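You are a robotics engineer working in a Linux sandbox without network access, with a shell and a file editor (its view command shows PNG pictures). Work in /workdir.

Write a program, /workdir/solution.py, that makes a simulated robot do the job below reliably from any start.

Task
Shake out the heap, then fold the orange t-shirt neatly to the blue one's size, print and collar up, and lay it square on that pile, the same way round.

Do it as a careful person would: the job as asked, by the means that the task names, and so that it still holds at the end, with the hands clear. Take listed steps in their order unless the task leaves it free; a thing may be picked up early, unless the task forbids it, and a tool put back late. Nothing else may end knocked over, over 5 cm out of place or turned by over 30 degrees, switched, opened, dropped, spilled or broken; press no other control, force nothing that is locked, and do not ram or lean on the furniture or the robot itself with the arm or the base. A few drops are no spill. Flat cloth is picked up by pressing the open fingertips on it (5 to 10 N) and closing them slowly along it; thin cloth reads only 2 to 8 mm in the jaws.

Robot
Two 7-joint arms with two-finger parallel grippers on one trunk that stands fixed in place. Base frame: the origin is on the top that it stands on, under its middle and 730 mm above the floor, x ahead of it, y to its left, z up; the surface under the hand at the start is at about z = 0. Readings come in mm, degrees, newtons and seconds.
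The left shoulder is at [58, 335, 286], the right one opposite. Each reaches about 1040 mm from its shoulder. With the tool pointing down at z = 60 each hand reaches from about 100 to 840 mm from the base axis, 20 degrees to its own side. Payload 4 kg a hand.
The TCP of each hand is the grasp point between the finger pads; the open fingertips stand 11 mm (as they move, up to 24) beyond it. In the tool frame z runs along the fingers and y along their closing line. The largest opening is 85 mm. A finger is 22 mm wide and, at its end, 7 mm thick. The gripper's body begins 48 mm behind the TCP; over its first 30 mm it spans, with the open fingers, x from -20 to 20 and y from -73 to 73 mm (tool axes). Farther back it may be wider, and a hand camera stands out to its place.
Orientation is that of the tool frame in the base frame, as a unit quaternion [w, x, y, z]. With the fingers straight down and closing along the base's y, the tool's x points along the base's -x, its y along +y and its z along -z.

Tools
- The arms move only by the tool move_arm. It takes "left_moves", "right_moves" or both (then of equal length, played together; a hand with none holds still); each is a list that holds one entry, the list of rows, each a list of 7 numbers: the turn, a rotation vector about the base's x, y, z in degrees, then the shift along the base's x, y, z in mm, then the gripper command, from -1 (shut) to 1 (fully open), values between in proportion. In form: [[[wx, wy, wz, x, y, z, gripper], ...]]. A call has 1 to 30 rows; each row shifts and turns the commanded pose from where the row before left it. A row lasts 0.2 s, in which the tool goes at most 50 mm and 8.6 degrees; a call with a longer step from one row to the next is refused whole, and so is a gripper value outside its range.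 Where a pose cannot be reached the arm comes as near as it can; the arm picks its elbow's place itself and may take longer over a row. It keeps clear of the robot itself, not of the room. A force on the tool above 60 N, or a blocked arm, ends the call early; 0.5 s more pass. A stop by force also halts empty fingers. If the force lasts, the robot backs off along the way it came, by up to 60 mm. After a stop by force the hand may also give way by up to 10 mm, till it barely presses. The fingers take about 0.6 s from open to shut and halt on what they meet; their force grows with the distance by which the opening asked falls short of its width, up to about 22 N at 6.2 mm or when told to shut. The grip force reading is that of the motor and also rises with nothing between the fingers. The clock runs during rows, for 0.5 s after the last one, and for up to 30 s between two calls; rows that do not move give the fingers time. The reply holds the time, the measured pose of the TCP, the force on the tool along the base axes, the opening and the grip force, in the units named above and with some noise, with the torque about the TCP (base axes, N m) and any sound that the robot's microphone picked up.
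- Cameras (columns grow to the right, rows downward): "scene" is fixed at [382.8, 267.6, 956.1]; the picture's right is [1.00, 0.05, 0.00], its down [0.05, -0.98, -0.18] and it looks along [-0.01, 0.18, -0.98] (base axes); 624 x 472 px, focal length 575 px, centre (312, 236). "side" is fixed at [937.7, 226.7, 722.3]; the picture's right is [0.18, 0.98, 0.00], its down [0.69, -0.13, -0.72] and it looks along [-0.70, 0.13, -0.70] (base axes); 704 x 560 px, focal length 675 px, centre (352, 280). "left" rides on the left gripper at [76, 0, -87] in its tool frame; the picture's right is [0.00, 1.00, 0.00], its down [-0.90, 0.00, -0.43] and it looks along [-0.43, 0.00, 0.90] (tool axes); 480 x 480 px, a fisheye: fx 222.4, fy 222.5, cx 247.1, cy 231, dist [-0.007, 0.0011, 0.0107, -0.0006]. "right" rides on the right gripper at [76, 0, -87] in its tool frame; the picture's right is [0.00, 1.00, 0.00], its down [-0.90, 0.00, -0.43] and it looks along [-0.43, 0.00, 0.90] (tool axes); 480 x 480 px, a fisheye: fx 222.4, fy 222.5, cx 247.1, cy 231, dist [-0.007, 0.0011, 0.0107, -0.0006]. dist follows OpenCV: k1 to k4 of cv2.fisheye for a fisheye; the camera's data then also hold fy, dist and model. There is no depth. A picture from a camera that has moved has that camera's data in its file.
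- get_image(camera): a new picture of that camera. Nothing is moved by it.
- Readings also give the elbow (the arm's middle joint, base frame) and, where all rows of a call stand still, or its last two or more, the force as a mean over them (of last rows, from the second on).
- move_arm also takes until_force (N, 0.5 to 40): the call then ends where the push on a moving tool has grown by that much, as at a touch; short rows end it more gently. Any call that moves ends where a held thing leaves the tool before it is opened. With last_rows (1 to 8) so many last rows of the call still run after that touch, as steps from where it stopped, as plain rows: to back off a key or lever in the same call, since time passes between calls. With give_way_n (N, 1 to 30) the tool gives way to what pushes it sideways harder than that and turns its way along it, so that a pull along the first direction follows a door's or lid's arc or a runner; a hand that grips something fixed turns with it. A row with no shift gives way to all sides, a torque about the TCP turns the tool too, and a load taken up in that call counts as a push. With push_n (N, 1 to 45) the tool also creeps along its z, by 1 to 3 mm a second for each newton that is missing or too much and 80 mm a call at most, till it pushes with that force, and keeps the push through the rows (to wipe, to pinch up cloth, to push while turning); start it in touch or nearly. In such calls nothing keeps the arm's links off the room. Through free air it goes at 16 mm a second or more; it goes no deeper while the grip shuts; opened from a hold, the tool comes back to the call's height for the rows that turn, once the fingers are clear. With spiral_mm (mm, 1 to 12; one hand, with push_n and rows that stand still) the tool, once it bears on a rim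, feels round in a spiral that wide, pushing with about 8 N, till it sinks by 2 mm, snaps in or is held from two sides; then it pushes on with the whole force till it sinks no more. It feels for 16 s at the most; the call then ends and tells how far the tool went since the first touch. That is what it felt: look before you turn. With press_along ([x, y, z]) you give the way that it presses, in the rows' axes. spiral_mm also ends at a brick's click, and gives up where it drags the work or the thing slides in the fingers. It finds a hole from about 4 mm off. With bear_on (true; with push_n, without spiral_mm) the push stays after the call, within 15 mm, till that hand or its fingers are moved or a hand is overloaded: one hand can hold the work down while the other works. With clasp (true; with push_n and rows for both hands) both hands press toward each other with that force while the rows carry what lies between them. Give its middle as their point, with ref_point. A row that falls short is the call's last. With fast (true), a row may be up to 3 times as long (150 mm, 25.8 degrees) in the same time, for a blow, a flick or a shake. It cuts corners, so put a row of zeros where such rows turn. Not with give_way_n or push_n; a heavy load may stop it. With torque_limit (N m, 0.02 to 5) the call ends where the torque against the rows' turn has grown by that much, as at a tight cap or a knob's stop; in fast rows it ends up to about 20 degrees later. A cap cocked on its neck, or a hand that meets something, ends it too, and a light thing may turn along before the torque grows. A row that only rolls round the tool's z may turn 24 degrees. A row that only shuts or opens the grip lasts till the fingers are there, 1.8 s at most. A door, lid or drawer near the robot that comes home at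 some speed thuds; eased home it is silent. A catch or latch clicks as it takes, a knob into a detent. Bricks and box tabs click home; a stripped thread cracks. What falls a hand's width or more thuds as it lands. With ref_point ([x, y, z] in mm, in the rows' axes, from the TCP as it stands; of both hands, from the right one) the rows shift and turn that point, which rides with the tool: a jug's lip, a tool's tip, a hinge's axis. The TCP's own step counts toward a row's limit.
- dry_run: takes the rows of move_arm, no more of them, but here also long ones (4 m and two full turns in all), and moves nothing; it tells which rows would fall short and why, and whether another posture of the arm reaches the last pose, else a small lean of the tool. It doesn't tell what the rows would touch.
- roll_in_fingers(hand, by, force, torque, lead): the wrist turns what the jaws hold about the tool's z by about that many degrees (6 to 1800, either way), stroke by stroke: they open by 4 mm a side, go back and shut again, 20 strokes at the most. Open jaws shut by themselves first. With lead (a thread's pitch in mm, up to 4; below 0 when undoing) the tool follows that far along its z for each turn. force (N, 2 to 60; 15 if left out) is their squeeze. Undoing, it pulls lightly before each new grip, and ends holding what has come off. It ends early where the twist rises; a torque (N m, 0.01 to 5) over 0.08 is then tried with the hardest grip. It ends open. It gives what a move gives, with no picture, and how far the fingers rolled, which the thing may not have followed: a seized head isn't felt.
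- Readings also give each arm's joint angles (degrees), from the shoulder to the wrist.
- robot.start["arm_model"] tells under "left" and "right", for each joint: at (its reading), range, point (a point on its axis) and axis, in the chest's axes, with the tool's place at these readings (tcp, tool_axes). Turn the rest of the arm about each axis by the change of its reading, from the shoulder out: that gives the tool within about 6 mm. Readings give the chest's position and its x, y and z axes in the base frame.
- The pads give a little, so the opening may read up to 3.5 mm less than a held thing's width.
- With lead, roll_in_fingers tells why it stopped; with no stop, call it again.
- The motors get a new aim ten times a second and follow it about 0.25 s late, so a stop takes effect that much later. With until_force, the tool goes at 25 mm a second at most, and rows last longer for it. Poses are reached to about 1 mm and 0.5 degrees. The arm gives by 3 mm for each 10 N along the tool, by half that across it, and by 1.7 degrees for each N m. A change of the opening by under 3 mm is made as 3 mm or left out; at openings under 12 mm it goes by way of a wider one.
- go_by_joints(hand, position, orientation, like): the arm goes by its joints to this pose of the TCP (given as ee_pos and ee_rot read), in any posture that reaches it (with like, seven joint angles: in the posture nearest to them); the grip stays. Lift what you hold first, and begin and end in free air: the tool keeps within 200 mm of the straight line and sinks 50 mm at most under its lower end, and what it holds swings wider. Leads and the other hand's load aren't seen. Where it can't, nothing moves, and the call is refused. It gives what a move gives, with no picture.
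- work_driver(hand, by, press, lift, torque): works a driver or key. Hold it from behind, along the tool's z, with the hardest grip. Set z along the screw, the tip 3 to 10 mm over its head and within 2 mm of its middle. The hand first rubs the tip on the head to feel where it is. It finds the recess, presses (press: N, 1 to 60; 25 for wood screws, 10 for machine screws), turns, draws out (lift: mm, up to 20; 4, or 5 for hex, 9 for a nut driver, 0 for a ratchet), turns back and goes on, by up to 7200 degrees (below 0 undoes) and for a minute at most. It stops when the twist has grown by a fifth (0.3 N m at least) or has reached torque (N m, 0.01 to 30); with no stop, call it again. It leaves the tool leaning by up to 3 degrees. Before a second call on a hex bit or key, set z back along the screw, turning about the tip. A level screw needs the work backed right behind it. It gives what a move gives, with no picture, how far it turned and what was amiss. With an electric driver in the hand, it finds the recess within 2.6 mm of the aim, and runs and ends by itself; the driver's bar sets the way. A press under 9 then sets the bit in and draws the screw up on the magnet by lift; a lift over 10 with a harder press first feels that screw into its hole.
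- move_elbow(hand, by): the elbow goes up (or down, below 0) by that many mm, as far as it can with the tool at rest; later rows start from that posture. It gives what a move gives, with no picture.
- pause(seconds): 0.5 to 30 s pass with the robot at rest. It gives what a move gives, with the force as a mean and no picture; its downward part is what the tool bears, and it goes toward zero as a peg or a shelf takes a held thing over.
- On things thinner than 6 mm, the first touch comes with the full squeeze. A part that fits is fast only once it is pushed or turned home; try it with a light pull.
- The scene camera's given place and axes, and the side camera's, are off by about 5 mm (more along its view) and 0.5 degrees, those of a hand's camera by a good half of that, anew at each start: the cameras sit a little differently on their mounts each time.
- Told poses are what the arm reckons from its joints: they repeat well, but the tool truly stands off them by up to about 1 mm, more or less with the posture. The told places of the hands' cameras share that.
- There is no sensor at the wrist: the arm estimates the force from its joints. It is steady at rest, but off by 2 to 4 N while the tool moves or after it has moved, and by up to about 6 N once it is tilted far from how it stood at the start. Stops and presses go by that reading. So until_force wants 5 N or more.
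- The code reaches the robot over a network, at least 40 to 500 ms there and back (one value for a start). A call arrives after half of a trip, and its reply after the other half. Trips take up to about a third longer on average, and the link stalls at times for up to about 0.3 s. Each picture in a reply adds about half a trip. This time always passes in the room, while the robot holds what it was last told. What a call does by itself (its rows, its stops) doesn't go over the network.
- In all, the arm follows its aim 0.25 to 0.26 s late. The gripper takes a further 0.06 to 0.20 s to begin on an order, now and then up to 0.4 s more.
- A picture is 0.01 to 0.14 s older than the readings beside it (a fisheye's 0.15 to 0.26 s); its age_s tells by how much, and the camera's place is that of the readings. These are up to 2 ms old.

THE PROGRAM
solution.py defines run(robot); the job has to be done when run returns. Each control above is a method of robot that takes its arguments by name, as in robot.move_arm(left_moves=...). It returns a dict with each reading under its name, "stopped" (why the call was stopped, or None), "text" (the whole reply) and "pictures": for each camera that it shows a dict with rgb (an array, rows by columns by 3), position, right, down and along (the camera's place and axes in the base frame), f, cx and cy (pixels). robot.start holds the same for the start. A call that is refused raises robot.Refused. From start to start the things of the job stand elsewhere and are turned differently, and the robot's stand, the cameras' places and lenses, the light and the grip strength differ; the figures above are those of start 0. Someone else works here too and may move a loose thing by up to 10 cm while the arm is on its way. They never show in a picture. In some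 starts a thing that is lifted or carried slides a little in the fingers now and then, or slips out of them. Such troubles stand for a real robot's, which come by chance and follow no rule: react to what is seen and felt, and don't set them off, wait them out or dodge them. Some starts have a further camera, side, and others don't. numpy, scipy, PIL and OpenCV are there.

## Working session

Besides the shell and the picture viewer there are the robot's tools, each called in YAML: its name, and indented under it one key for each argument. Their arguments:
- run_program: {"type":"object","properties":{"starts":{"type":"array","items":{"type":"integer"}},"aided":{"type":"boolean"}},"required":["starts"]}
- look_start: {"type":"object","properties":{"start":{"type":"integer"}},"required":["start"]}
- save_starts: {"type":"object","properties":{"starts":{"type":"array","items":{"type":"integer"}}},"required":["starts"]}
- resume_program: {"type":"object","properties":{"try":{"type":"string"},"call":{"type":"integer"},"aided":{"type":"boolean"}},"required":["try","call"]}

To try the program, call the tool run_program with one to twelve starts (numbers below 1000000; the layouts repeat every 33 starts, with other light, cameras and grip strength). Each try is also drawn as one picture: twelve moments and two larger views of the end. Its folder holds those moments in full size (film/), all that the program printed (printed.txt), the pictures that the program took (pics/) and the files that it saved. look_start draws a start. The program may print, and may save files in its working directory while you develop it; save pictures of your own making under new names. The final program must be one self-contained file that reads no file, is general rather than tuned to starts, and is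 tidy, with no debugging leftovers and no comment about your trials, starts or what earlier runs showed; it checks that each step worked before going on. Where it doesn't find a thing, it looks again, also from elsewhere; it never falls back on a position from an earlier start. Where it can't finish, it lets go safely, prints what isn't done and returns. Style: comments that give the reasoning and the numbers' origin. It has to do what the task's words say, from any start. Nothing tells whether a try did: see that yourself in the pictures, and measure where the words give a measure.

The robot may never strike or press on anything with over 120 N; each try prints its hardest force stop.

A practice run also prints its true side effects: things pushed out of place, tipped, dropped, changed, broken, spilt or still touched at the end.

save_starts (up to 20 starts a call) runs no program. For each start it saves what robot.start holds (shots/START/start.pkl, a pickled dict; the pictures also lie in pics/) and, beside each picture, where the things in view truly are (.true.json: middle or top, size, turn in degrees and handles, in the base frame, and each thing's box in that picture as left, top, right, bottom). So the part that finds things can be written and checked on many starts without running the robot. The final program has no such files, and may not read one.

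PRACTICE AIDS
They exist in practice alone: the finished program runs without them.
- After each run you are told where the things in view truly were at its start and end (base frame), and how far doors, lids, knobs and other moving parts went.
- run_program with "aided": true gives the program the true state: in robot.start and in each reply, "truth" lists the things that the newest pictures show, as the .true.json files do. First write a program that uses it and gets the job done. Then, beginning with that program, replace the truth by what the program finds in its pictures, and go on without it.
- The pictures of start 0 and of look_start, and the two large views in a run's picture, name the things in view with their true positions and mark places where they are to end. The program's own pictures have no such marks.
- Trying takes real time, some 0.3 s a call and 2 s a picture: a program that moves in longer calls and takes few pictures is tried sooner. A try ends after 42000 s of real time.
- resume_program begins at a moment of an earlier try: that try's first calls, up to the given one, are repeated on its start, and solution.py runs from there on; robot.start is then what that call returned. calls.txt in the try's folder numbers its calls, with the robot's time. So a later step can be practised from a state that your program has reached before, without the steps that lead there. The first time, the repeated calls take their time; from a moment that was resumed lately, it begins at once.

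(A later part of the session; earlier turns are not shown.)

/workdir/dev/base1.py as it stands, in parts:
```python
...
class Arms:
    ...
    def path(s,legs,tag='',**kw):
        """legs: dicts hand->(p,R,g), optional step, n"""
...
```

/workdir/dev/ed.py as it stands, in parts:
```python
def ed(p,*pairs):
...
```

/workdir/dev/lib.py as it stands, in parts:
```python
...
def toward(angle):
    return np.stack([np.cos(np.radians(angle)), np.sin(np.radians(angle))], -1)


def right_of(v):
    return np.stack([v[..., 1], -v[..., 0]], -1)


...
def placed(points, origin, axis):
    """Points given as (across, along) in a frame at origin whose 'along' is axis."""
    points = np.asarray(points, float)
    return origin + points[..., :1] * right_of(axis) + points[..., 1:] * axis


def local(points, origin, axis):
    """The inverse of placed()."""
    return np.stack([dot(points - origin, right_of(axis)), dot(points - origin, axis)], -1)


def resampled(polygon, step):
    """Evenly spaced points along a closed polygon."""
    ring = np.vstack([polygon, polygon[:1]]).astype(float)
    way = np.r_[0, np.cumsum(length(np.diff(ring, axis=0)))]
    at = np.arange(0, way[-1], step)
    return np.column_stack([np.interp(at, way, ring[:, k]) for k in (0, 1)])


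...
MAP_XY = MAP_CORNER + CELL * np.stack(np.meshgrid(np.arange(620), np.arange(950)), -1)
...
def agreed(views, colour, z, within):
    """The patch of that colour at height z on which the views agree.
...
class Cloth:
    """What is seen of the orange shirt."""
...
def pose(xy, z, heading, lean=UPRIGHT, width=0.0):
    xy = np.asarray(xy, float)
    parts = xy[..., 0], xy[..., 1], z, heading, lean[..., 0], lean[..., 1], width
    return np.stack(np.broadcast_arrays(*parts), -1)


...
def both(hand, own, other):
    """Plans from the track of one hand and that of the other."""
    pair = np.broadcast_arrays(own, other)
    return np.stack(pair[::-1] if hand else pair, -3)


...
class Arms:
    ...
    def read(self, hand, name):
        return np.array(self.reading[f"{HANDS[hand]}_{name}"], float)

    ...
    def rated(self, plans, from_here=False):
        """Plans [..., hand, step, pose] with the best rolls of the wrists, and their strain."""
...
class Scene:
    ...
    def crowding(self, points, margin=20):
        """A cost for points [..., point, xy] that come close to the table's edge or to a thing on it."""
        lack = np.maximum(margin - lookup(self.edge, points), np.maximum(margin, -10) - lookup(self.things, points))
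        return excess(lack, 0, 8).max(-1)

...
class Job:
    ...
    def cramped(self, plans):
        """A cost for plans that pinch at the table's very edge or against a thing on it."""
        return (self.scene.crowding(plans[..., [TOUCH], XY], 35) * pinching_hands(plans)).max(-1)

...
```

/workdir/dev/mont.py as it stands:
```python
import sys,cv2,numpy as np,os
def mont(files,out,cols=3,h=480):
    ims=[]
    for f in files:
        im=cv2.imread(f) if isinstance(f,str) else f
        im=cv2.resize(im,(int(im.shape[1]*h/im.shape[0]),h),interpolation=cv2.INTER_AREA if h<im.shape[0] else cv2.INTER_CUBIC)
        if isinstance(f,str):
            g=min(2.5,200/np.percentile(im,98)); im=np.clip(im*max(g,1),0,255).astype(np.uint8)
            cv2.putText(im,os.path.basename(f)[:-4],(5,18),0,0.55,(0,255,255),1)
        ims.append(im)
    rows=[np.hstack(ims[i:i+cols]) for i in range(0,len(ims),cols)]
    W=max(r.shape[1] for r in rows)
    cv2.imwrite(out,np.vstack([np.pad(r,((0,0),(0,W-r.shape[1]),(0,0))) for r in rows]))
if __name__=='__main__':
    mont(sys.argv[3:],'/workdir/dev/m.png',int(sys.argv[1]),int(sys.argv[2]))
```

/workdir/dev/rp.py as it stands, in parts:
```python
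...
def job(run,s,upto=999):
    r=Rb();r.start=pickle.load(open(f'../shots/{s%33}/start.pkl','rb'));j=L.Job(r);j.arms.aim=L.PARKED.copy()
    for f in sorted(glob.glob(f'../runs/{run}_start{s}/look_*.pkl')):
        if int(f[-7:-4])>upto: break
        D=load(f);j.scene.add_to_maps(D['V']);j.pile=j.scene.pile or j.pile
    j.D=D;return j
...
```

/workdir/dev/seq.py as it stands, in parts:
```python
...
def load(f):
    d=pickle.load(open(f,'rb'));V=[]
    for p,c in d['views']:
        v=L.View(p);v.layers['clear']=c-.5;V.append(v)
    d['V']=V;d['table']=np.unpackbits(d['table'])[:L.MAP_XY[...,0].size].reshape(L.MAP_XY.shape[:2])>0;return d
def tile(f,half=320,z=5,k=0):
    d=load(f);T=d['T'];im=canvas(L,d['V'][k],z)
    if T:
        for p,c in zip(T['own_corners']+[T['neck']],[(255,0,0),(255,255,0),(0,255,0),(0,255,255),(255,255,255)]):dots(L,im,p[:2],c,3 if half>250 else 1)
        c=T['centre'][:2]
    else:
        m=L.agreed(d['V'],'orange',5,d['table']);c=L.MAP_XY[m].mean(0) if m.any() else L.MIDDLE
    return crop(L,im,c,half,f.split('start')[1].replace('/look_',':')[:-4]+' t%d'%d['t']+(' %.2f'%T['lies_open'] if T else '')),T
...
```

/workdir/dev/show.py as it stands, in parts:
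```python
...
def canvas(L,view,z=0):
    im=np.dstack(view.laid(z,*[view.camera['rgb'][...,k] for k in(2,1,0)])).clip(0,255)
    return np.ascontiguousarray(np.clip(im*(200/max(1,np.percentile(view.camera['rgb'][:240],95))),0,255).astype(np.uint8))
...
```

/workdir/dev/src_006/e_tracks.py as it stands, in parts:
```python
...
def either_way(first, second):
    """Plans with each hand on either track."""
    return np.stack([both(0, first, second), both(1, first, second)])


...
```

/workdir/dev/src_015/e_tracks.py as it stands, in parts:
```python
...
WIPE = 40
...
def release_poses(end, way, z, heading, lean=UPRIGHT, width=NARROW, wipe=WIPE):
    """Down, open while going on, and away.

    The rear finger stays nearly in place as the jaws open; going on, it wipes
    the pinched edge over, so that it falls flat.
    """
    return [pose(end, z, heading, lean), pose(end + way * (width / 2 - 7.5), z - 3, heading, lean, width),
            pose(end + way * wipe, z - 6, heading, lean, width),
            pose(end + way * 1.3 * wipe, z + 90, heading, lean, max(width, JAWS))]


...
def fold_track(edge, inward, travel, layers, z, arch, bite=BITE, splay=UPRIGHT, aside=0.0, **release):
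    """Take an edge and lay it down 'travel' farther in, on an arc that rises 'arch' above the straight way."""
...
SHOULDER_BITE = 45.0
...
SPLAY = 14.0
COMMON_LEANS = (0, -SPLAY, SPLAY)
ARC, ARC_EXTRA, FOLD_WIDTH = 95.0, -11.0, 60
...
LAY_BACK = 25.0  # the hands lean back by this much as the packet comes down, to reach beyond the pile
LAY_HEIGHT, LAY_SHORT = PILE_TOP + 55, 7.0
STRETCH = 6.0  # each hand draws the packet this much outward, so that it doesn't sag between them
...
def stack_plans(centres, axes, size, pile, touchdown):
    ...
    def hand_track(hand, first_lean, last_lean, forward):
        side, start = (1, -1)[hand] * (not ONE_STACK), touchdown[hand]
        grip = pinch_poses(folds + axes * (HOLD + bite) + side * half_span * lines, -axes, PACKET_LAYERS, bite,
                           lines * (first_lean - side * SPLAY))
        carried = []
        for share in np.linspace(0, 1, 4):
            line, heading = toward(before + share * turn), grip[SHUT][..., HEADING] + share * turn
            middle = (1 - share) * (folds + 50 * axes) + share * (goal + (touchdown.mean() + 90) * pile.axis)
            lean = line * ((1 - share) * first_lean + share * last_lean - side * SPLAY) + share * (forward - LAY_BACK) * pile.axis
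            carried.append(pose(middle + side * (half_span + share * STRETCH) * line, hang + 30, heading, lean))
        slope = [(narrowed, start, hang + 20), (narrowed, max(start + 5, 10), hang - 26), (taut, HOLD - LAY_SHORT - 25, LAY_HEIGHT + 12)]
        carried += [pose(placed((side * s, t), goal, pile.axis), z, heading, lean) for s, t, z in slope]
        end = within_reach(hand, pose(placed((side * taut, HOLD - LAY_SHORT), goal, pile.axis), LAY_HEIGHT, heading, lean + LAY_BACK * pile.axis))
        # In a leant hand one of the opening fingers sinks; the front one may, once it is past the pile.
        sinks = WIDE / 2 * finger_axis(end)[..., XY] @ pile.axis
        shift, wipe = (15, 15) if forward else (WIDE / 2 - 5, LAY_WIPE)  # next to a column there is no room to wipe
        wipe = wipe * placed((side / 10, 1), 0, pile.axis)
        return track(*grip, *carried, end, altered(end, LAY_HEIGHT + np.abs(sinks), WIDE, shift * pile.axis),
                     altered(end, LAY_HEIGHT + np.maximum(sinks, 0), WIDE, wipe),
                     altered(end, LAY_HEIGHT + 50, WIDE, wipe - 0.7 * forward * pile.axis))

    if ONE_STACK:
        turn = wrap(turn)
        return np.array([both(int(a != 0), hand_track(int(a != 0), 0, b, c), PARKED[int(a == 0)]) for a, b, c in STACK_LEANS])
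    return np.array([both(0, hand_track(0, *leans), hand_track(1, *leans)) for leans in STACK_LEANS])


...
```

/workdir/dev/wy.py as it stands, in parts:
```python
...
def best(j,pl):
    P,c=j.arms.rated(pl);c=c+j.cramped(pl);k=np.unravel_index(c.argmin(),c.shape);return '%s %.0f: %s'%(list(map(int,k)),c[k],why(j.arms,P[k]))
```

View /workdir/dev/m.png

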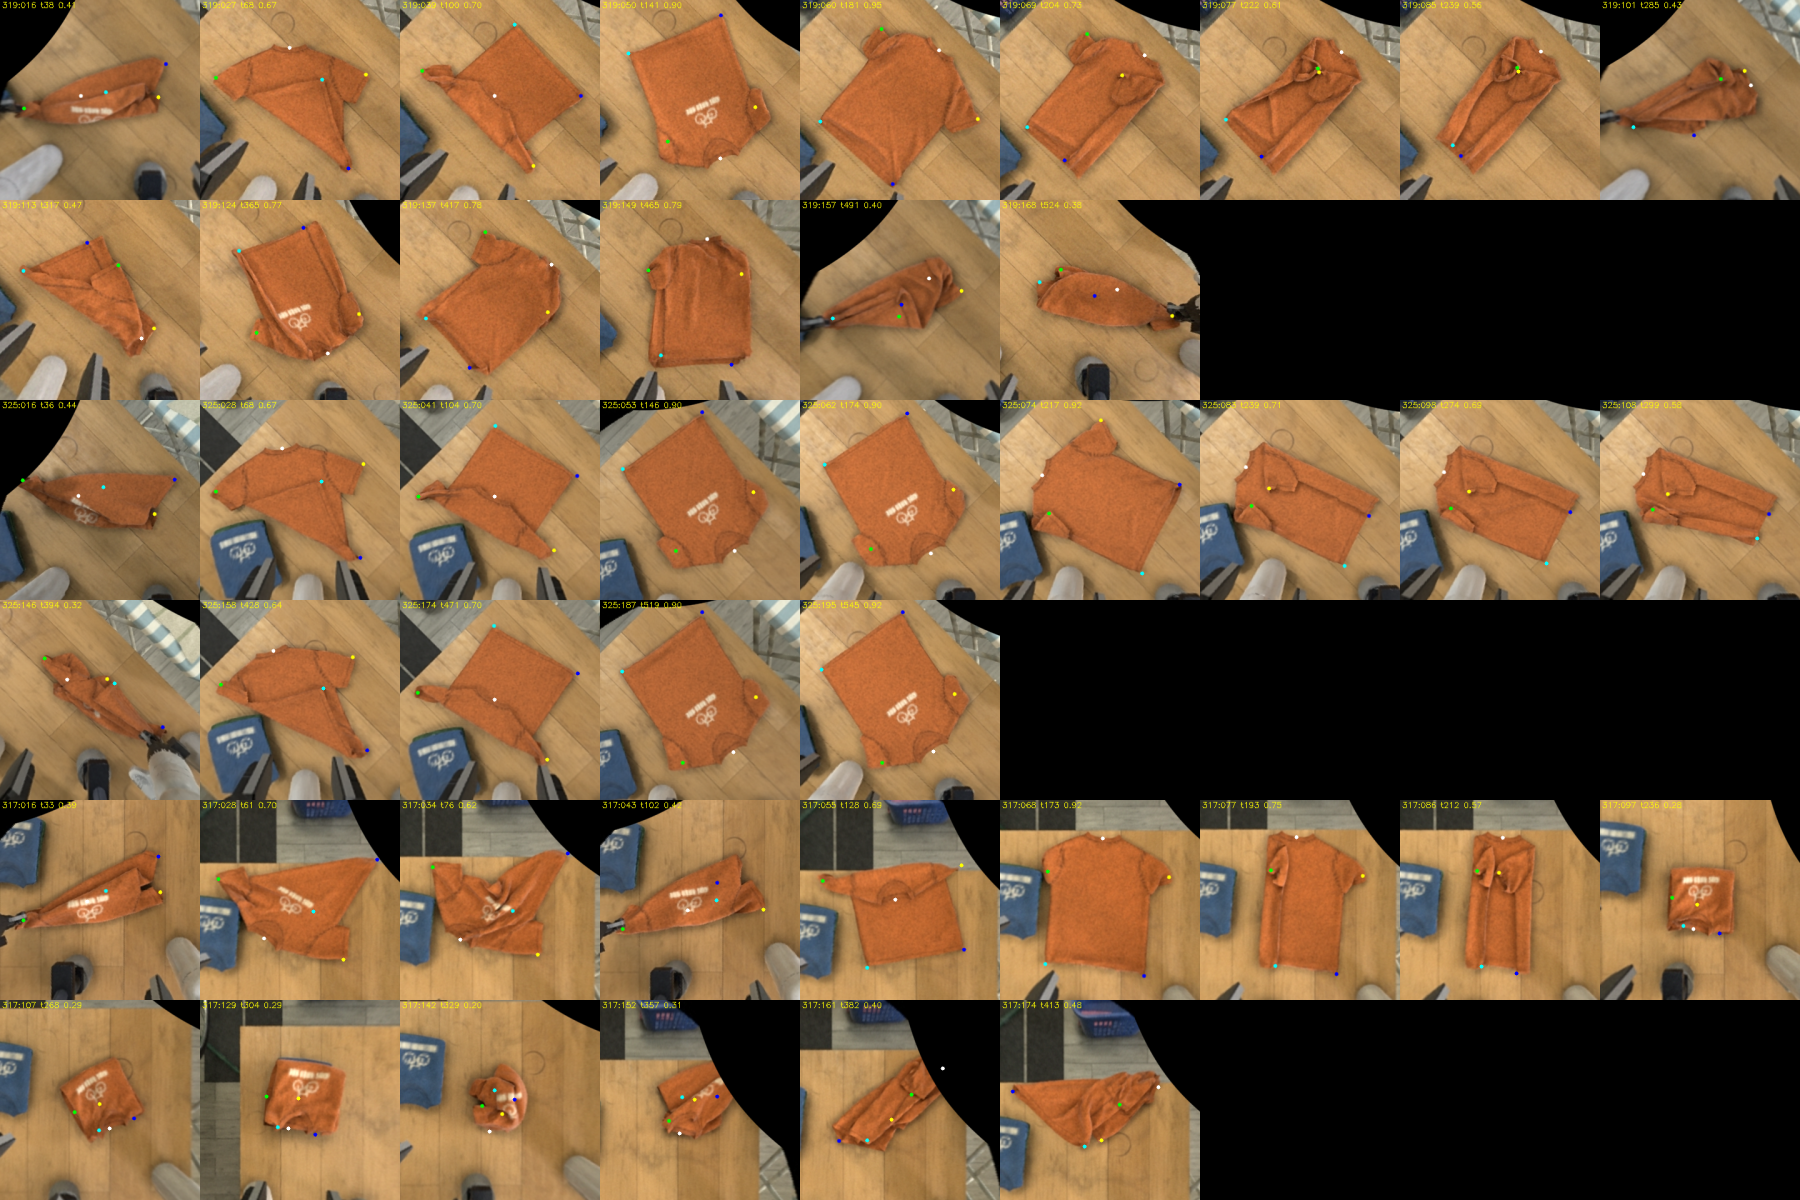

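```bash
cd /workdir/dev; export OMP_NUM_THREADS=1; cat > sl.py <<'EOF'
# sl.py run... : accepted flat shirts: sleeve areas, true cuff places, and what came of them
import sys,glob,re,pickle,numpy as np
from seq import *
ims=[];R=[]
for run in sys.argv[1:]:
  for d in sorted(glob.glob(f'../runs/{run}_start*')):
    log=open(d+'/log.txt').read();s=d.split('start')[1]
    cl=list(re.finditer(r'\ncloth (\d+) .*',log))
    for m,nx in zip(cl,cl[1:]+[None]):
        b=log[m.end():nx.start() if nx else None]
        if 'plan fold_side' not in b: continue
        n=int(m[1]);f=[f for f in sorted(glob.glob(d+'/look_*.pkl')) if int(f[-7:-4])<=n][-1]
        D=load(f);mk=L.agreed(D['V'],'orange',4,D['table']);c=L.Cloth(D['V'],mk,4);q=L.local(L.MAP_XY[mk],c.origin,c.axis)
        A=[int(((sd*q[:,0]>168)&(q[:,1]>200)).sum()*4/100) for sd in(-1,1)];X=[int((sd*q[:,0]).max()) for sd in(-1,1)]
        P=L.local(np.array(D['T']['own_corners'])[2:,:2],c.origin,c.axis);P=P[np.argsort(P[:,0])].astype(int)
        Z=np.array(D['T']['own_corners'])[2:,2][np.argsort(L.local(np.array(D['T']['own_corners'])[2:,:2],c.origin,c.axis)[:,0])]
        sb=[x[:32] for x in re.findall(r'SETBACK (.*)',b) if 'no room for the next' not in x and 'forced' not in x]
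        res=re.findall(r'RESULT misfit (\d+) off \S+ turn (\S+) (\S+)',b)
        ns=b.count('plan fold_side');tag=f'{run}:{s}:{n}'
        print(tag,'ov%.2f'%c.overlap,'area',A,'ext',X,'cuffs',P.tolist(),Z.astype(int).tolist(),'folds',ns,res,sb,'HALT' if 'HALT' in b else '',flush=True)
        im=canvas(L,D['V'][0],5);R.append((min(A),tag,f,c.origin,c.axis,bool(sb)))
pickle.dump(R,open('sl.pkl','wb'))
EOF
python sl.py 012 013 > /tmp/a & python sl.py 014 015 011 > /tmp/b; wait; cat /tmp/a /tmp/b | sed 's/, /,/g' | awk '{split($4,a,/[\[\],]/); m=(a[2]<a[3]?a[2]:a[3]); print m,$0}' | sort -n | cut -c1-175; cat show.py | cut -c1-250
```

```text
4 015:325:74 ov0.90 area [4,49] ext [182,235] cuffs [[-107,348],[231,333]] [21,7] folds 6 [] ['a side does not stay folded'] 
10 014:283:158 ov0.92 area [10,56] ext [181,236] cuffs [[-153,297],[227,352]] [1,8] folds 2 [('19','-3','[176,217]')] [] 
12 014:277:288 ov0.90 area [12,18] ext [192,206] cuffs [[-137,354],[197,308]] [17,2] folds 3 [] ['the arms have no room for the la'] 
12 014:277:72 ov0.91 area [12,26] ext [186,207] cuffs [[-136,352],[206,294]] [19,9] folds 3 [] ['the arms have no room for the la'] 
12 014:285:308 ov0.90 area [21,12] ext [196,181] cuffs [[-138,310],[153,308]] [1,1] folds 4 [] ['the shirt is not folded neatly'] 
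13 013:245:263 ov0.92 area [13,19] ext [190,197] cuffs [[-156,314],[198,316]] [2,4] folds 2 [] [] HALT
13 013:249:53 ov0.92 area [31,13] ext [197,186] cuffs [[-166,318],[156,290]] [7,1] folds 2 [('7','0','[176,220]'),('7','0','[179,219]'),('7','0','[178,219]'),('9','-1','[177,2
13 014:292:237 ov0.91 area [41,13] ext [208,186] cuffs [[-181,333],[142,325]] [1,1] folds 3 [] ['the hands have no room to take t'] 
13 015:306:75 ov0.93 area [41,13] ext [226,194] cuffs [[-215,299],[151,369]] [1,20] folds 2 [('18','-4','[199,214]')] [] 
13 015:310:157 ov0.90 area [13,19] ext [188,193] cuffs [[-158,310],[151,324]] [1,1] folds 2 [] [] HALT
14 013:243:132 ov0.91 area [33,14] ext [208,187] cuffs [[-185,318],[167,295]] [1,1] folds 3 [('16','4','[189,214]'),('16','5','[190,214]'),('16','5','[190,214]'),('10','1','[1
15 012:207:53 ov0.91 area [15,36] ext [187,204] cuffs [[-174,357],[179,324]] [12,1] folds 3 [('14','-3','[185,221]')] ['the shirt is not folded neatly'] 
15 014:271:56 ov0.91 area [39,15] ext [223,189] cuffs [[-224,325],[165,295]] [2,1] folds 3 [('27','5','[175,216]')] ['the folded shirt does not lie sq'] 
15 014:285:39 ov0.90 area [34,15] ext [201,190] cuffs [[-164,326],[160,315]] [6,1] folds 3 [('15','-0','[173,209]')] ['the collar end is tucked under'] 
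15 014:285:409 ov0.93 area [15,54] ext [200,234] cuffs [[-200,296],[233,330]] [1,9] folds 2 [] [] HALT
15 014:292:71 ov0.91 area [15,36] ext [194,222] cuffs [[-143,329],[206,329]] [26,1] folds 2 [] ['the shirt is not folded neatly'] 
16 011:149:72 ov0.90 area [16,17] ext [188,188] cuffs [[-170,309],[149,298]] [1,1] folds 3 [('21','4','[169,208]'),('22','4','[171,211]')] [] 
16 012:204:55 ov0.89 area [16,24] ext [187,196] cuffs [[-149,300],[168,310]] [1,1] folds 3 [('22','-19','[179,206]')] ['the shirt is not folded neatly'] 
16 012:220:48 ov0.92 area [16,21] ext [192,191] cuffs [[-164,304],[166,305]] [1,5] folds 3 [('22','2','[189,209]')] [] 
17 011:145:75 ov0.91 area [24,17] ext [196,197] cuffs [[-159,305],[159,363]] [1,22] folds 3 [('22','4','[171,189]'),('22','4','[184,204]')] ['the shirt is not folded neatly'] 
17 013:260:64 ov0.92 area [28,17] ext [205,186] cuffs [[-176,329],[150,291]] [1,1] folds 3 [('8','0','[201,219]'),('11','1','[198,221]'),('12','2','[199,220]')] [] 
18 011:143:82 ov0.91 area [18,24] ext [186,201] cuffs [[-163,300],[190,327]] [1,1] folds 3 [('22','-0','[169,174]'),('22','-1','[175,209]')] ['the shirt is not folded neatly']
18 014:294:333 ov0.92 area [18,33] ext [191,210] cuffs [[-151,335],[163,303]] [1,1] folds 3 [] ['the fingers hold no cloth'] 
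18 015:313:62 ov0.91 area [34,18] ext [219,192] cuffs [[-191,359],[182,294]] [1,1] folds 2 [('44','14','[172,212]')] ['the folded shirt does not lie sq'] 
18 015:315:56 ov0.92 area [25,18] ext [192,190] cuffs [[-159,320],[154,292]] [1,1] folds 2 [('16','2','[187,209]')] [] 
19 012:214:64 ov0.89 area [22,19] ext [191,198] cuffs [[-177,313],[151,371]] [1,14] folds 2 [('12','2','[190,215]')] [] 
19 014:283:269 ov0.93 area [56,19] ext [235,199] cuffs [[-230,331],[149,362]] [1,18] folds 3 [('31','-8','[192,215]')] ['the folded shirt does not lie sq'] 
20 011:137:63 ov0.89 area [20,26] ext [187,200] cuffs [[-123,320],[182,302]] [7,1] folds 2 [('16','1','[161,214]'),('22','-2','[163,198]')] ['the shirt is not folded neatly','
20 011:139:56 ov0.90 area [20,21] ext [198,199] cuffs [[-160,309],[163,351]] [1,1] folds 3 [('22','4','[173,223]'),('22','6','[165,202]')] ['the shirt is not folded neatly'] 
20 012:199:66 ov0.91 area [28,20] ext [202,201] cuffs [[-183,305],[153,299]] [1,1] folds 4 [('22','6','[198,211]')] [] 
20 013:245:138 ov0.89 area [28,20] ext [195,204] cuffs [[-166,313],[147,288]] [7,1] folds 3 [] ['the shirt is not folded neatly'] 
20 014:270:44 ov0.91 area [26,20] ext [199,193] cuffs [[-173,313],[147,299]] [10,1] folds 3 [('21','-2','[186,207]')] ['the collar end is tucked under'] 
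20 014:281:40 ov0.91 area [20,25] ext [192,196] cuffs [[-169,307],[156,301]] [1,1] folds 3 [('15','3','[181,220]')] [] 
20 015:301:40 ov0.91 area [35,20] ext [202,191] cuffs [[-178,315],[172,303]] [1,1] folds 3 [] ['the shirt is not folded neatly'] 
21 012:202:174 ov0.92 area [22,21] ext [191,198] cuffs [[-149,302],[171,344]] [1,7] folds 4 [('22','1','[187,216]')] [] 
21 012:226:80 ov0.93 area [49,21] ext [229,201] cuffs [[-197,351],[162,361]] [45,14] folds 2 [] ['the hands have no room to take t'] 
21 013:256:39 ov0.92 area [21,28] ext [191,198] cuffs [[-160,310],[159,307]] [6,1] folds 3 [('15','4','[195,222]'),('16','4','[193,221]'),('16','3','[194,221]'),('22','4','[19
22 011:166:129 ov0.91 area [29,22] ext [203,191] cuffs [[-142,318],[169,288]] [1,1] folds 3 [] [] HALT
22 015:310:55 ov0.93 area [22,34] ext [204,218] cuffs [[-159,364],[187,296]] [19,1] folds 3 [] ['the shirt is not folded neatly'] 
23 011:141:119 ov0.91 area [26,23] ext [198,197] cuffs [[-176,334],[166,308]] [4,1] folds 2 [] [] HALT
23 015:322:40 ov0.92 area [23,26] ext [192,197] cuffs [[-167,317],[162,317]] [1,1] folds 3 [('12','1','[185,212]')] [] 
24 011:154:62 ov0.93 area [50,24] ext [230,203] cuffs [[-216,359],[191,337]] [8,1] folds 2 [('22','-3','[184,182]'),('22','-7','[194,193]')] ['the shirt is not folded neatly',
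24 012:201:39 ov0.92 area [24,28] ext [194,200] cuffs [[-184,310],[171,319]] [6,1] folds 3 [('17','0','[189,218]')] [] 
24 013:248:41 ov0.91 area [24,27] ext [195,200] cuffs [[-181,308],[171,304]] [1,1] folds 3 [('22','-9','[196,214]'),('22','-10','[193,214]'),('22','-8','[197,211]')] [] 
24 013:251:54 ov0.90 area [36,24] ext [213,196] cuffs [[-199,299],[186,300]] [1,1] folds 3 [('19','-2','[196,208]'),('20','-2','[198,212]'),('19','-2','[197,212]')] [] 
24 014:270:166 ov0.92 area [24,32] ext [195,198] cuffs [[-155,313],[162,338]] [6,1] folds 3 [('18','-4','[175,217]')] [] 
24 014:294:77 ov0.92 area [39,24] ext [204,191] cuffs [[-183,321],[163,300]] [4,1] folds 3 [('28','7','[176,219]')] ['the folded shirt does not lie sq'] 
24 015:317:68 ov0.91 area [24,37] ext [197,223] cuffs [[-170,293],[216,310]] [6,6] folds 2 [] ['the shirt is not folded neatly'] 
25 013:254:117 ov0.94 area [59,25] ext [240,191] cuffs [[-233,325],[137,321]] [8,1] folds 3 [] ['the shirt is not folded neatly'] 
26 012:225:101 ov0.92 area [26,30] ext [192,199] cuffs [[-155,316],[179,331]] [1,1] folds 3 [('16','3','[181,216]')] [] 
26 013:245:66 ov0.94 area [26,52] ext [199,233] cuffs [[-168,302],[231,344]] [1,9] folds 2 [] ['the shirt is not folded neatly'] 
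26 015:322:185 ov0.93 area [53,26] ext [233,211] cuffs [[-229,340],[194,363]] [8,15] folds 1 [] [] HALT
28 013:239:76 ov0.93 area [42,28] ext [222,208] cuffs [[-213,348],[168,359]] [10,16] folds 2 [('13','2','[190,216]'),('13','2','[190,215]'),('13','2','[191,216]')] [] 
29 012:226:257 ov0.94 area [29,66] ext [214,246] cuffs [[-150,347],[241,344]] [17,8] folds 2 [] ['the hands have no room to take t'] 
30 012:203:59 ov0.95 area [53,30] ext [236,221] cuffs [[-224,344],[180,308]] [3,6] folds 3 [('7','1','[198,219]')] [] 
30 015:303:42 ov0.93 area [30,33] ext [199,200] cuffs [[-162,313],[163,330]] [5,1] folds 3 [('10','-1','[186,217]')] [] 
31 015:318:66 ov0.94 area [31,57] ext [215,241] cuffs [[-206,331],[234,340]] [1,9] folds 2 [('18','-2','[185,213]')] [] 
33 013:254:218 ov0.92 area [34,33] ext [212,210] cuffs [[-205,332],[155,322]] [1,1] folds 3 [('16','2','[186,225]'),('13','2','[184,225]'),('13','2','[185,226]')] [] 
33 013:263:65 ov0.94 area [33,46] ext [198,224] cuffs [[-160,332],[214,355]] [8,7] folds 3 [('16','2','[204,217]'),('18','4','[200,217]'),('19','5','[201,217]'),('22','6','[21
33 015:319:60 ov0.94 area [33,54] ext [207,236] cuffs [[-190,358],[231,345]] [2,8] folds 3 [] ['the fingers hold no cloth'] 
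34 011:147:40 ov0.95 area [34,57] ext [226,242] cuffs [[-215,309],[234,342]] [1,10] folds 2 [('19','-4','[209,223]'),('22','-99','[196,220]')] [] 
34 014:275:66 ov0.93 area [34,35] ext [215,219] cuffs [[-197,334],[201,332]] [1,1] folds 3 [('23','-5','[203,220]')] ['the folded shirt does not lie sq'] 
35 012:213:114 ov0.94 area [38,35] ext [212,211] cuffs [[-206,299],[209,309]] [1,4] folds 2 [('17','-2','[183,216]')] [] 
35 013:262:80 ov0.95 area [56,35] ext [239,218] cuffs [[-230,347],[203,334]] [5,1] folds 3 [('12','2','[190,222]'),('12','2','[190,222]'),('11','2','[188,222]')] [] 
39 012:225:63 ov0.95 area [39,54] ext [223,235] cuffs [[-210,341],[229,342]] [1,5] folds 1 [] ['the table has no place for the n'] 
40 012:198:65 ov0.93 area [43,40] ext [226,220] cuffs [[-209,339],[207,333]] [1,1] folds 2 [('10','-0','[191,231]')] [] 
45 014:294:209 ov0.96 area [45,66] ext [233,247] cuffs [[-217,311],[243,345]] [5,7] folds 2 [('14','3','[176,214]')] [] 
46 015:300:87 ov0.95 area [48,46] ext [229,224] cuffs [[-218,349],[211,352]] [1,7] folds 3 [('16','2','[200,210]')] [] 
48 014:275:185 ov0.95 area [48,61] ext [224,241] cuffs [[-216,348],[236,343]] [8,9] folds 3 [('12','3','[196,221]')] [] 
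55 014:290:67 ov0.95 area [55,57] ext [236,237] cuffs [[-220,320],[235,334]] [9,13] folds 3 [('19','-1','[212,210]')] [] 
58 013:233:64 ov0.97 area [58,61] ext [243,241] cuffs [[-239,342],[232,336]] [6,8] folds 2 [('9','-0','[175,218]'),('7','0','[176,217]'),('9','1','[175,217]')] [] 
import numpy as np,cv2
from mont import mont
def canvas(L,view,z=0):
    im=np.dstack(view.laid(z,*[view.camera['rgb'][...,k] for k in(2,1,0)])).clip(0,255)
    return np.ascontiguousarray(np.clip(im*(200/max(1,np.percentile(view.camera['rgb'][:240],95))),0,255).astype(np.uint8))
def px(L,p): return np.rint((np.asarray(p)-L.MAP_CORNER)/L.CELL).astype(np.int32)
def poly(L,im,p,c,closed=True,t=1): cv2.polylines(im,[px(L,p)],closed,c,t)
def dots(L,im,p,c,r=3):
    for q in px(L,np.reshape(p,(-1,2))): cv2.circle(im,tuple(map(int,q)),r,c,-1)
def crop(L,im,c,half,text=''):
    q=px(L,c);h=int(half/L.CELL);im=np.pad(im,((h,h),(h,h),(0,0)))[q[1]:q[1]+2*h,q[0]:q[0]+2*h]
    im=np.ascontiguousarray(im.transpose(1,0,2)[::-1,::-1])
    for i,t in enumerate(text.split('\n')): cv2.putText(im,t,(3,12+13*i),0,0.42,(0,255,255),1)
    return im
```

```bash
cd /workdir/dev; export OMP_NUM_THREADS=1; cat fm.py wy.py | cut -c1-300; sed -n 120,145p ../src/e_tracks.py; cat xf.py | cut -c1-260
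```

```text
# fm.py run:start ... : where the cross fold is feasible (lines from the strip's middle toward its collar)
from rp import *
import itertools,sys
def one(a):
    run,s=a.split(':');j=job(run,int(s),60);im=chart(j)
    G=np.array(list(itertools.product(range(160,600,40),range(-320,440,40),range(0,360,15))),float);c,ax=G[:,:2],L.toward(G[:,2])
    shape=L.resampled(np.array([(-90,-215),(90,-215),(90,215),(-90,215)]),25)
    k=j.scene.crowding(L.placed(shape,c[:,None],ax[:,None]),5)<4;c,ax=c[k],ax[k]
    pl=L.cross_fold_plans(c+215*ax,-ax,90,229);cost=(j.arms.rated(pl)[1]+j.cramped(pl)).min(0)
    for p,a_,v in zip(c,ax,cost):
        col=(0,150,0) if v<6 else (0,140,255) if v<12 else (200,200,200)
        cv2.line(im,tuple(map(int,px(p)[0])),tuple(map(int,px(p+a_*(22 if v<12 else 10))[0])),col,1)
    cv2.putText(im,a+' L%d'%(int(s)%33),(3,15),0,.5,(0,0,0));return cv2.resize(im[30:330,20:420],None,fx=2,fy=2,interpolation=cv2.INTER_NEAREST)
from multiprocessing import Pool
mont(Pool(2).map(one,sys.argv[1:]),'m.png',2,600)
from rp import *
from lib import *
def why(a,P,lim=1.5):
    n=P.shape[1];t=np.arange(0,n-.99,1/3)
    Q=np.stack([[np.interp(t,range(n),P[h,:,j]) for j in range(7)] for h in(0,1)]).transpose(0,2,1);B=[];o={}
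    for h in(0,1):
        q=within_reach(h,Q[h]);ax,w,e=posture(h,q);b=balls(h,ax,w,e,q[:,6]);B.append(b);sp=length(w-SHOULDERS[h]);be=angle_between(w-e,ax[...,2]);hi=np.cross(ax[...,2],w-e)
        ro=q[:,3]-azimuth(h,q[:,:2]);ro+=wrap(np.degrees(np.arctan2(-dot(hi,ax[...,0]),dot(hi,ax[...,1])))-ro);pi=(q[:,2]<8)*(q[:,6]>40);le=length(q[:,LEAN])
        ahead=dot(w[...,XY]-SHOULDERS[h,XY],toward(azimuth(h,q[...,XY])))
        for nm,v in dict(far=excess(sp,FARTHEST+3,5),near=excess(-sp,3-NEAREST,8),over=excess(OVERHEAD-ahead,-50,20),bend=excess(be,MOST_BEND+1,3),straight=excess(-be,-22,14),roll=excess(abs(ro),145,8),lean=excess(le,0,35)+excess(le*pi,20,6),uneven=excess(abs(dot(q[:,LEAN]-Q[h][:,LEAN],ax[:,XY,1]))*
            fixed=excess(-gap(b[:,LOWER],BALL_RADII[LOWER],FIXED_BALLS[:,XYZ],FIXED_BALLS[:,3]),-40,7.5),own=excess(-gap(b[:,HAND],BALL_RADII[HAND],b[:,UPPER],BALL_RADII[UPPER]),-30,11),**{n_:excess(-clearance(b,[ob]),-8,2.3) for n_,ob in zip(('board','iron','pile'),a.obstacles)}).items():o['LR'[h]+
    o['arms']=excess(-gap(B[0],BALL_RADII,B[1],BALL_RADII),-70,15)
    return ' '.join('%s %.0f@%.1f'%(k,v.max(),t[v.argmax()]) for k,v in o.items() if v.max()>lim)
def best(j,pl):
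    P,c=j.arms.rated(pl);c=c+j.cramped(pl);k=np.unravel_index(c.argmin(),c.shape);return '%s %.0f: %s'%(list(map(int,k)),c[k],why(j.arms,P[k]))
SHOULDER_BITE = 45.0
# Hands that work side by side lean apart by this much, and may both lean one way besides.
SPLAY = 14.0
COMMON_LEANS = (0, -SPLAY, SPLAY)


ARC, ARC_EXTRA, FOLD_WIDTH = 95.0, -11.0, 60
ONE_FOLD = ONE_STACK = False
NAPE_BITE = 70
def cross_fold_plans(collar, inward, half_width, packet_length):
    """Both hands fold the strip's collar end over its hem end. They take it where the sides lie on it.

    The strip is stiff: on an arc much lower than half the packet's length it pushes the hem half along.
    """
    if ONE_FOLD:
        return alone(fold_track(placed((0, 8), collar, inward), inward, 2 * (packet_length + ARC_EXTRA), 4, 36, ARC - 10, NAPE_BITE, width=70, wipe=WIPE + 5))
    # The collar's tips end the strip, 8 mm beyond the shoulders. The hands part by 12 mm to keep the top smooth.
    return np.concatenate([
        either_way(*(fold_track(placed((side * (half_width - 20), 8), collar, inward), inward, 2 * (packet_length + ARC_EXTRA), 4, 36, ARC,
                                SHOULDER_BITE, right_of(inward) * (lean - side * SPLAY), 6 * side, width=FOLD_WIDTH, wipe=WIPE + 5)
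                     for side in (1, -1)))
        for lean in COMMON_LEANS])


PACKET_LAYERS = 8
# The packet is held this far from its fold, which is 30 mm inside the edge of its shorter hem half.
# xf.py run... : cross folds: how far hem and neck moved
import sys,glob,re,numpy as np,lib as L
for run in sys.argv[1:]:
  for d in sorted(glob.glob(f'../runs/{run}_start*')):
    log=open(d+'/log.txt').read();v=eval(log.split('\n')[0][8:])
    for m in re.finditer(r'plan fold \[',log):
        a,b=log[:m.start()],log[m.start():]
        if 'box' not in b: continue
        b=b[:b.index('\n',b.index('\nbox')+1)]
        T=lambda s:(lambda p:np.array(eval(p[0])+[eval(p[1])],float))(re.findall(r'#T (\S+) (\S+)',s)[-1])
        s0=re.findall(r'box \d+ (\S+) (\S+) (\S+)',a)[-1];s1=re.findall(r'box \d+ (\S+) (\S+) (\S+)',b)[-1];ax=-L.toward(float(s0[1]));dT=L.local((T(b)-T(a))[:,:2],0,ax)
        g=lambda w:np.mean([eval(x) for x in re.findall(r'make_fold.%s .*?\| (\[\S+\]) .*?\| (\[\S+\])'%w,b)[-1]],0)
        ww=re.findall(r'make_fold.carry .*? w(\S+) .*? w(\S+)',b)[-1]
        print(d.split('start')[1],v.get('ARC',50),'strip',s0[2],'packet',s1[2],'hem',np.rint(dT[:2,1]),'neck',np.rint(dT[4]),'hand %.0f'%((g('carry')-g('pinch'))@ax),'hem-neck %.0f'%((T(b)[4]-T(b)[:2].mean(0))[:2]@ax),*ww,'sleeves',np.rint((T(b)[4]-T(b)[2:4])[
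```

```bash
cd /workdir/dev; export OMP_NUM_THREADS=1; cat > /tmp/e.py <<'EOF'
import sys;sys.path.insert(0,'.')
from ed import ed
ed('src/e_tracks.py',
("ARC, ARC_EXTRA, FOLD_WIDTH = 95.0","PACKET_LAYERS = 8"),
'''ARC, ARC_EXTRA, FOLD_WIDTH, FOLD_Z, FOLD_WIPES = 95.0, -6.0, 60, 36, (45, 20)
def cross_fold_plans(collar, inward, half_width, packet_length):
    """Both hands fold the strip's collar end over its hem end. They take it where the sides lie on it.

    The strip is stiff: on an arc much lower than half the packet's length it pushes the hem half along.
    """
    # The collar's tips end the strip, 8 mm beyond the shoulders. The hands part by 12 mm to keep the top smooth.
    return np.concatenate([
        either_way(*(fold_track(placed((side * (half_width - 20), 8), collar, inward), inward, 2 * (packet_length + ARC_EXTRA), 4, FOLD_Z, ARC + 18 - FOLD_Z / 2,
                                SHOULDER_BITE, right_of(inward) * (lean - side * SPLAY), 6 * side, width=FOLD_WIDTH, wipe=wipe)
                     for side in (1, -1)))
        for wipe in FOLD_WIPES for lean in COMMON_LEANS])


''',
"pose(end + way * 1.3 * wipe, z + 90,","pose(end + way * (2.3 * wipe - WIPE), z + 90,",
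"PILE_TOP + 55, 7.0","PILE_TOP + 60, 10.0",
" * (not ONE_STACK)","",
("    if ONE_STACK:","    return np.array([both(0, hand_track(0, *leans)"),"")
EOF
python /tmp/e.py; cd ..; sh build.sh; cd dev; cat > fm2.py <<'EOF'
# fm2.py run:start ... : least cross-fold strain by collar bearing
from wy import *
import itertools,sys
def one(a):
    run,s=a.split(':');j=job(run,int(s),60);o=[]
    shape=L.resampled(np.array([(-90,-215),(90,-215),(90,215),(-90,215)]),25)
    for b in range(-30,106,15):
        c=np.array(list(itertools.product(range(200,600,25),range(-100,440,25))),float);ax=np.tile(L.toward(b),(len(c),1))
        k=j.scene.crowding(L.placed(shape,c[:,None],ax[:,None]),5)<4;c,ax=c[k],ax[k]
        if not len(c): continue
        pl=L.cross_fold_plans(c+215*ax,-ax,90,229);cost=(j.arms.rated(pl)[1]+j.cramped(pl));m=cost.min(0);i=m.argmin()
        o.append('%s L%d b%d n%d/%d at %s %s'%(a,int(s)%33,b,(cost[:6].min(0)<12).sum(),(m<12).sum(),c[i],best(j,pl[:,i])))
    return '\n'.join(o)
from multiprocessing import Pool
print(*Pool(2).map(one,sys.argv[1:]),sep='\n')
EOF
time python fm2.py 015:310 015:325 015:301 013:243 | cut -c1-200
```

```text
015:310 L13 b-30 n0/0 at [475. 375.] [8] 33: Lpile 22@8.0 Rboard 7@0.7 arms 18@8.7
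015:310 L13 b-15 n0/1 at [425. 325.] [6] 12: Lpile 2@7.7 Rfixed 5@7.0 Rboard 10@1.0 arms 2@0.7
015:310 L13 b0 n3/11 at [375. 300.] [6] 3: arms 2@2.0
015:310 L13 b15 n0/0 at [350. 250.] [6] 17: Lfixed 4@8.3 Rboard 7@1.0 arms 15@7.0
015:310 L13 b30 n1/3 at [325. 200.] [10] 9: Rlean 3@1.0 Rboard 7@0.7 arms 6@5.7
015:310 L13 b45 n0/0 at [300. 125.] [10] 19: Lfixed 17@7.0 Rlean 3@1.0 Rboard 3@8.0 arms 2@2.0
015:310 L13 b60 n0/0 at [300. 125.] [10] 63: Lfixed 9@7.0 Rroll 2@8.0 Runeven 3@1.0 Rboard 44@8.0 Riron 11@8.0 arms 57@2.3
015:310 L13 b75 n0/0 at [225. 100.] [10] 67: Lfixed 22@5.3 Rroll 4@8.0 Rboard 44@8.0 arms 38@2.0
015:310 L13 b90 n0/0 at [225. 150.] [10] 78: Llean 5@1.0 Rroll 3@7.0 Rboard 43@8.0 arms 83@2.3
015:310 L13 b105 n0/0 at [275. 200.] [10] 96: Llean 4@1.0 Runeven 8@1.0 Rfixed 3@1.0 Rboard 101@7.0 arms 92@2.0
015:325 L28 b-30 n0/0 at [475. 375.] [8] 19: Rboard 9@0.7 Rpile 5@8.0 arms 18@8.7
015:325 L28 b-15 n0/0 at [375. 275.] [6] 19: Lpile 7@8.0 Rfixed 14@7.0 Rboard 12@1.0 arms 2@1.3
015:325 L28 b0 n0/6 at [375. 300.] [6] 3: arms 2@2.0
015:325 L28 b15 n0/0 at [350. 250.] [6] 17: Lfixed 4@8.3 Rboard 9@1.0 arms 15@7.0
015:325 L28 b30 n1/3 at [300. 175.] [10] 10: Lfixed 7@7.0 Rlean 3@1.0 Rboard 6@0.7 arms 5@5.3
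015:325 L28 b45 n0/0 at [275. 175.] [10] 20: Lfixed 21@7.0 Rlean 15@1.0 Runeven 3@1.0 arms 4@4.3
015:325 L28 b60 n0/0 at [300. 125.] [10] 63: Lfixed 9@7.0 Rroll 2@8.0 Runeven 3@1.0 Rboard 44@8.0 Riron 15@8.0 arms 57@2.3
015:325 L28 b75 n0/0 at [225. 100.] [10] 67: Lfixed 22@5.3 Rroll 4@8.0 Rboard 44@8.0 Riron 2@7.3 arms 38@2.0
015:325 L28 b90 n0/0 at [225. 150.] [10] 78: Llean 5@1.0 Rroll 3@7.0 Rboard 44@8.0 arms 83@2.3
015:325 L28 b105 n0/0 at [275. 175.] [8] 104: Llean 5@1.0 Luneven 3@1.0 Lfixed 37@4.7 Rfixed 2@1.0 Rboard 72@7.0 arms 111@0.3
015:301 L4 b-30 n0/0 at [525. 425.] [6] 37: Lpile 17@6.3 Rlean 2@1.0 Rboard 21@0.7 Rpile 17@6.3 arms 12@9.0
015:301 L4 b-15 n0/0 at [400. 300.] [6] 12: Rfixed 13@7.0 Rboard 7@1.0 arms 2@1.3
015:301 L4 b0 n3/11 at [375. 300.] [6] 3: arms 2@2.0
015:301 L4 b15 n0/0 at [350. 250.] [6] 17: Lfixed 4@8.3 Rboard 4@1.0 arms 15@7.0
015:301 L4 b30 n1/3 at [325. 200.] [10] 7: Rlean 3@1.0 Rboard 4@0.7 arms 6@5.7
015:301 L4 b45 n0/0 at [300. 125.] [10] 17: Lfixed 17@7.0 Rlean 3@1.0 arms 2@2.0
015:301 L4 b60 n0/0 at [300. 125.] [10] 63: Lfixed 9@7.0 Rroll 2@8.0 Runeven 3@1.0 Rboard 44@8.0 Riron 8@8.0 arms 57@2.3
015:301 L4 b75 n0/0 at [225. 100.] [10] 67: Lfixed 22@5.3 Rroll 4@8.0 Rboard 44@8.0 arms 38@2.0
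015:301 L4 b90 n0/0 at [225. 150.] [10] 78: Llean 5@1.0 Rroll 3@7.0 Rboard 43@8.0 arms 83@2.3
015:301 L4 b105 n0/0 at [275. 200.] [10] 100: Llean 4@1.0 Runeven 8@1.0 Rfixed 3@1.0 Rboard 88@7.0 Rpile 6@1.0 arms 92@2.0
013:243 L12 b-30 n0/0 at [425. 325.] [10] 39: Lpile 15@6.3 Rlean 3@1.0 Rfixed 21@7.0 Rboard 31@0.7 arms 12@8.7
013:243 L12 b-15 n0/0 at [375. 275.] [6] 13: Rfixed 14@7.0 Rboard 12@1.0 arms 2@1.3
013:243 L12 b0 n2/7 at [375. 300.] [6] 3: arms 2@2.0
013:243 L12 b15 n0/0 at [350. 250.] [6] 17: Lfixed 4@8.3 Rboard 10@1.0 arms 15@7.0
013:243 L12 b30 n1/3 at [300. 175.] [10] 10: Lfixed 7@7.0 Rlean 3@1.0 Rboard 6@0.7 arms 5@5.3
013:243 L12 b45 n0/0 at [300. 125.] [10] 19: Lfixed 17@7.0 Rlean 3@1.0 Rboard 4@8.0 arms 2@2.0
013:243 L12 b60 n0/0 at [300. 125.] [10] 63: Lfixed 9@7.0 Rroll 2@8.0 Runeven 3@1.0 Rboard 44@8.0 Riron 12@8.0 arms 57@2.3
013:243 L12 b75 n0/0 at [225. 100.] [10] 67: Lfixed 22@5.3 Rroll 4@8.0 Rboard 44@8.0 arms 38@2.0
013:243 L12 b90 n0/0 at [225. 150.] [10] 78: Llean 5@1.0 Rroll 3@7.0 Rboard 43@8.0 arms 83@2.3
013:243 L12 b105 n0/0 at [250. 200.] [10] 100: Llean 8@1.0 Lfixed 3@2.0 Runeven 6@1.0 Rfixed 18@1.0 Rboard 6@7.0 arms 81@2.7
real	0m48.760s
user	1m34.628s
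sys	0m1.076s
```

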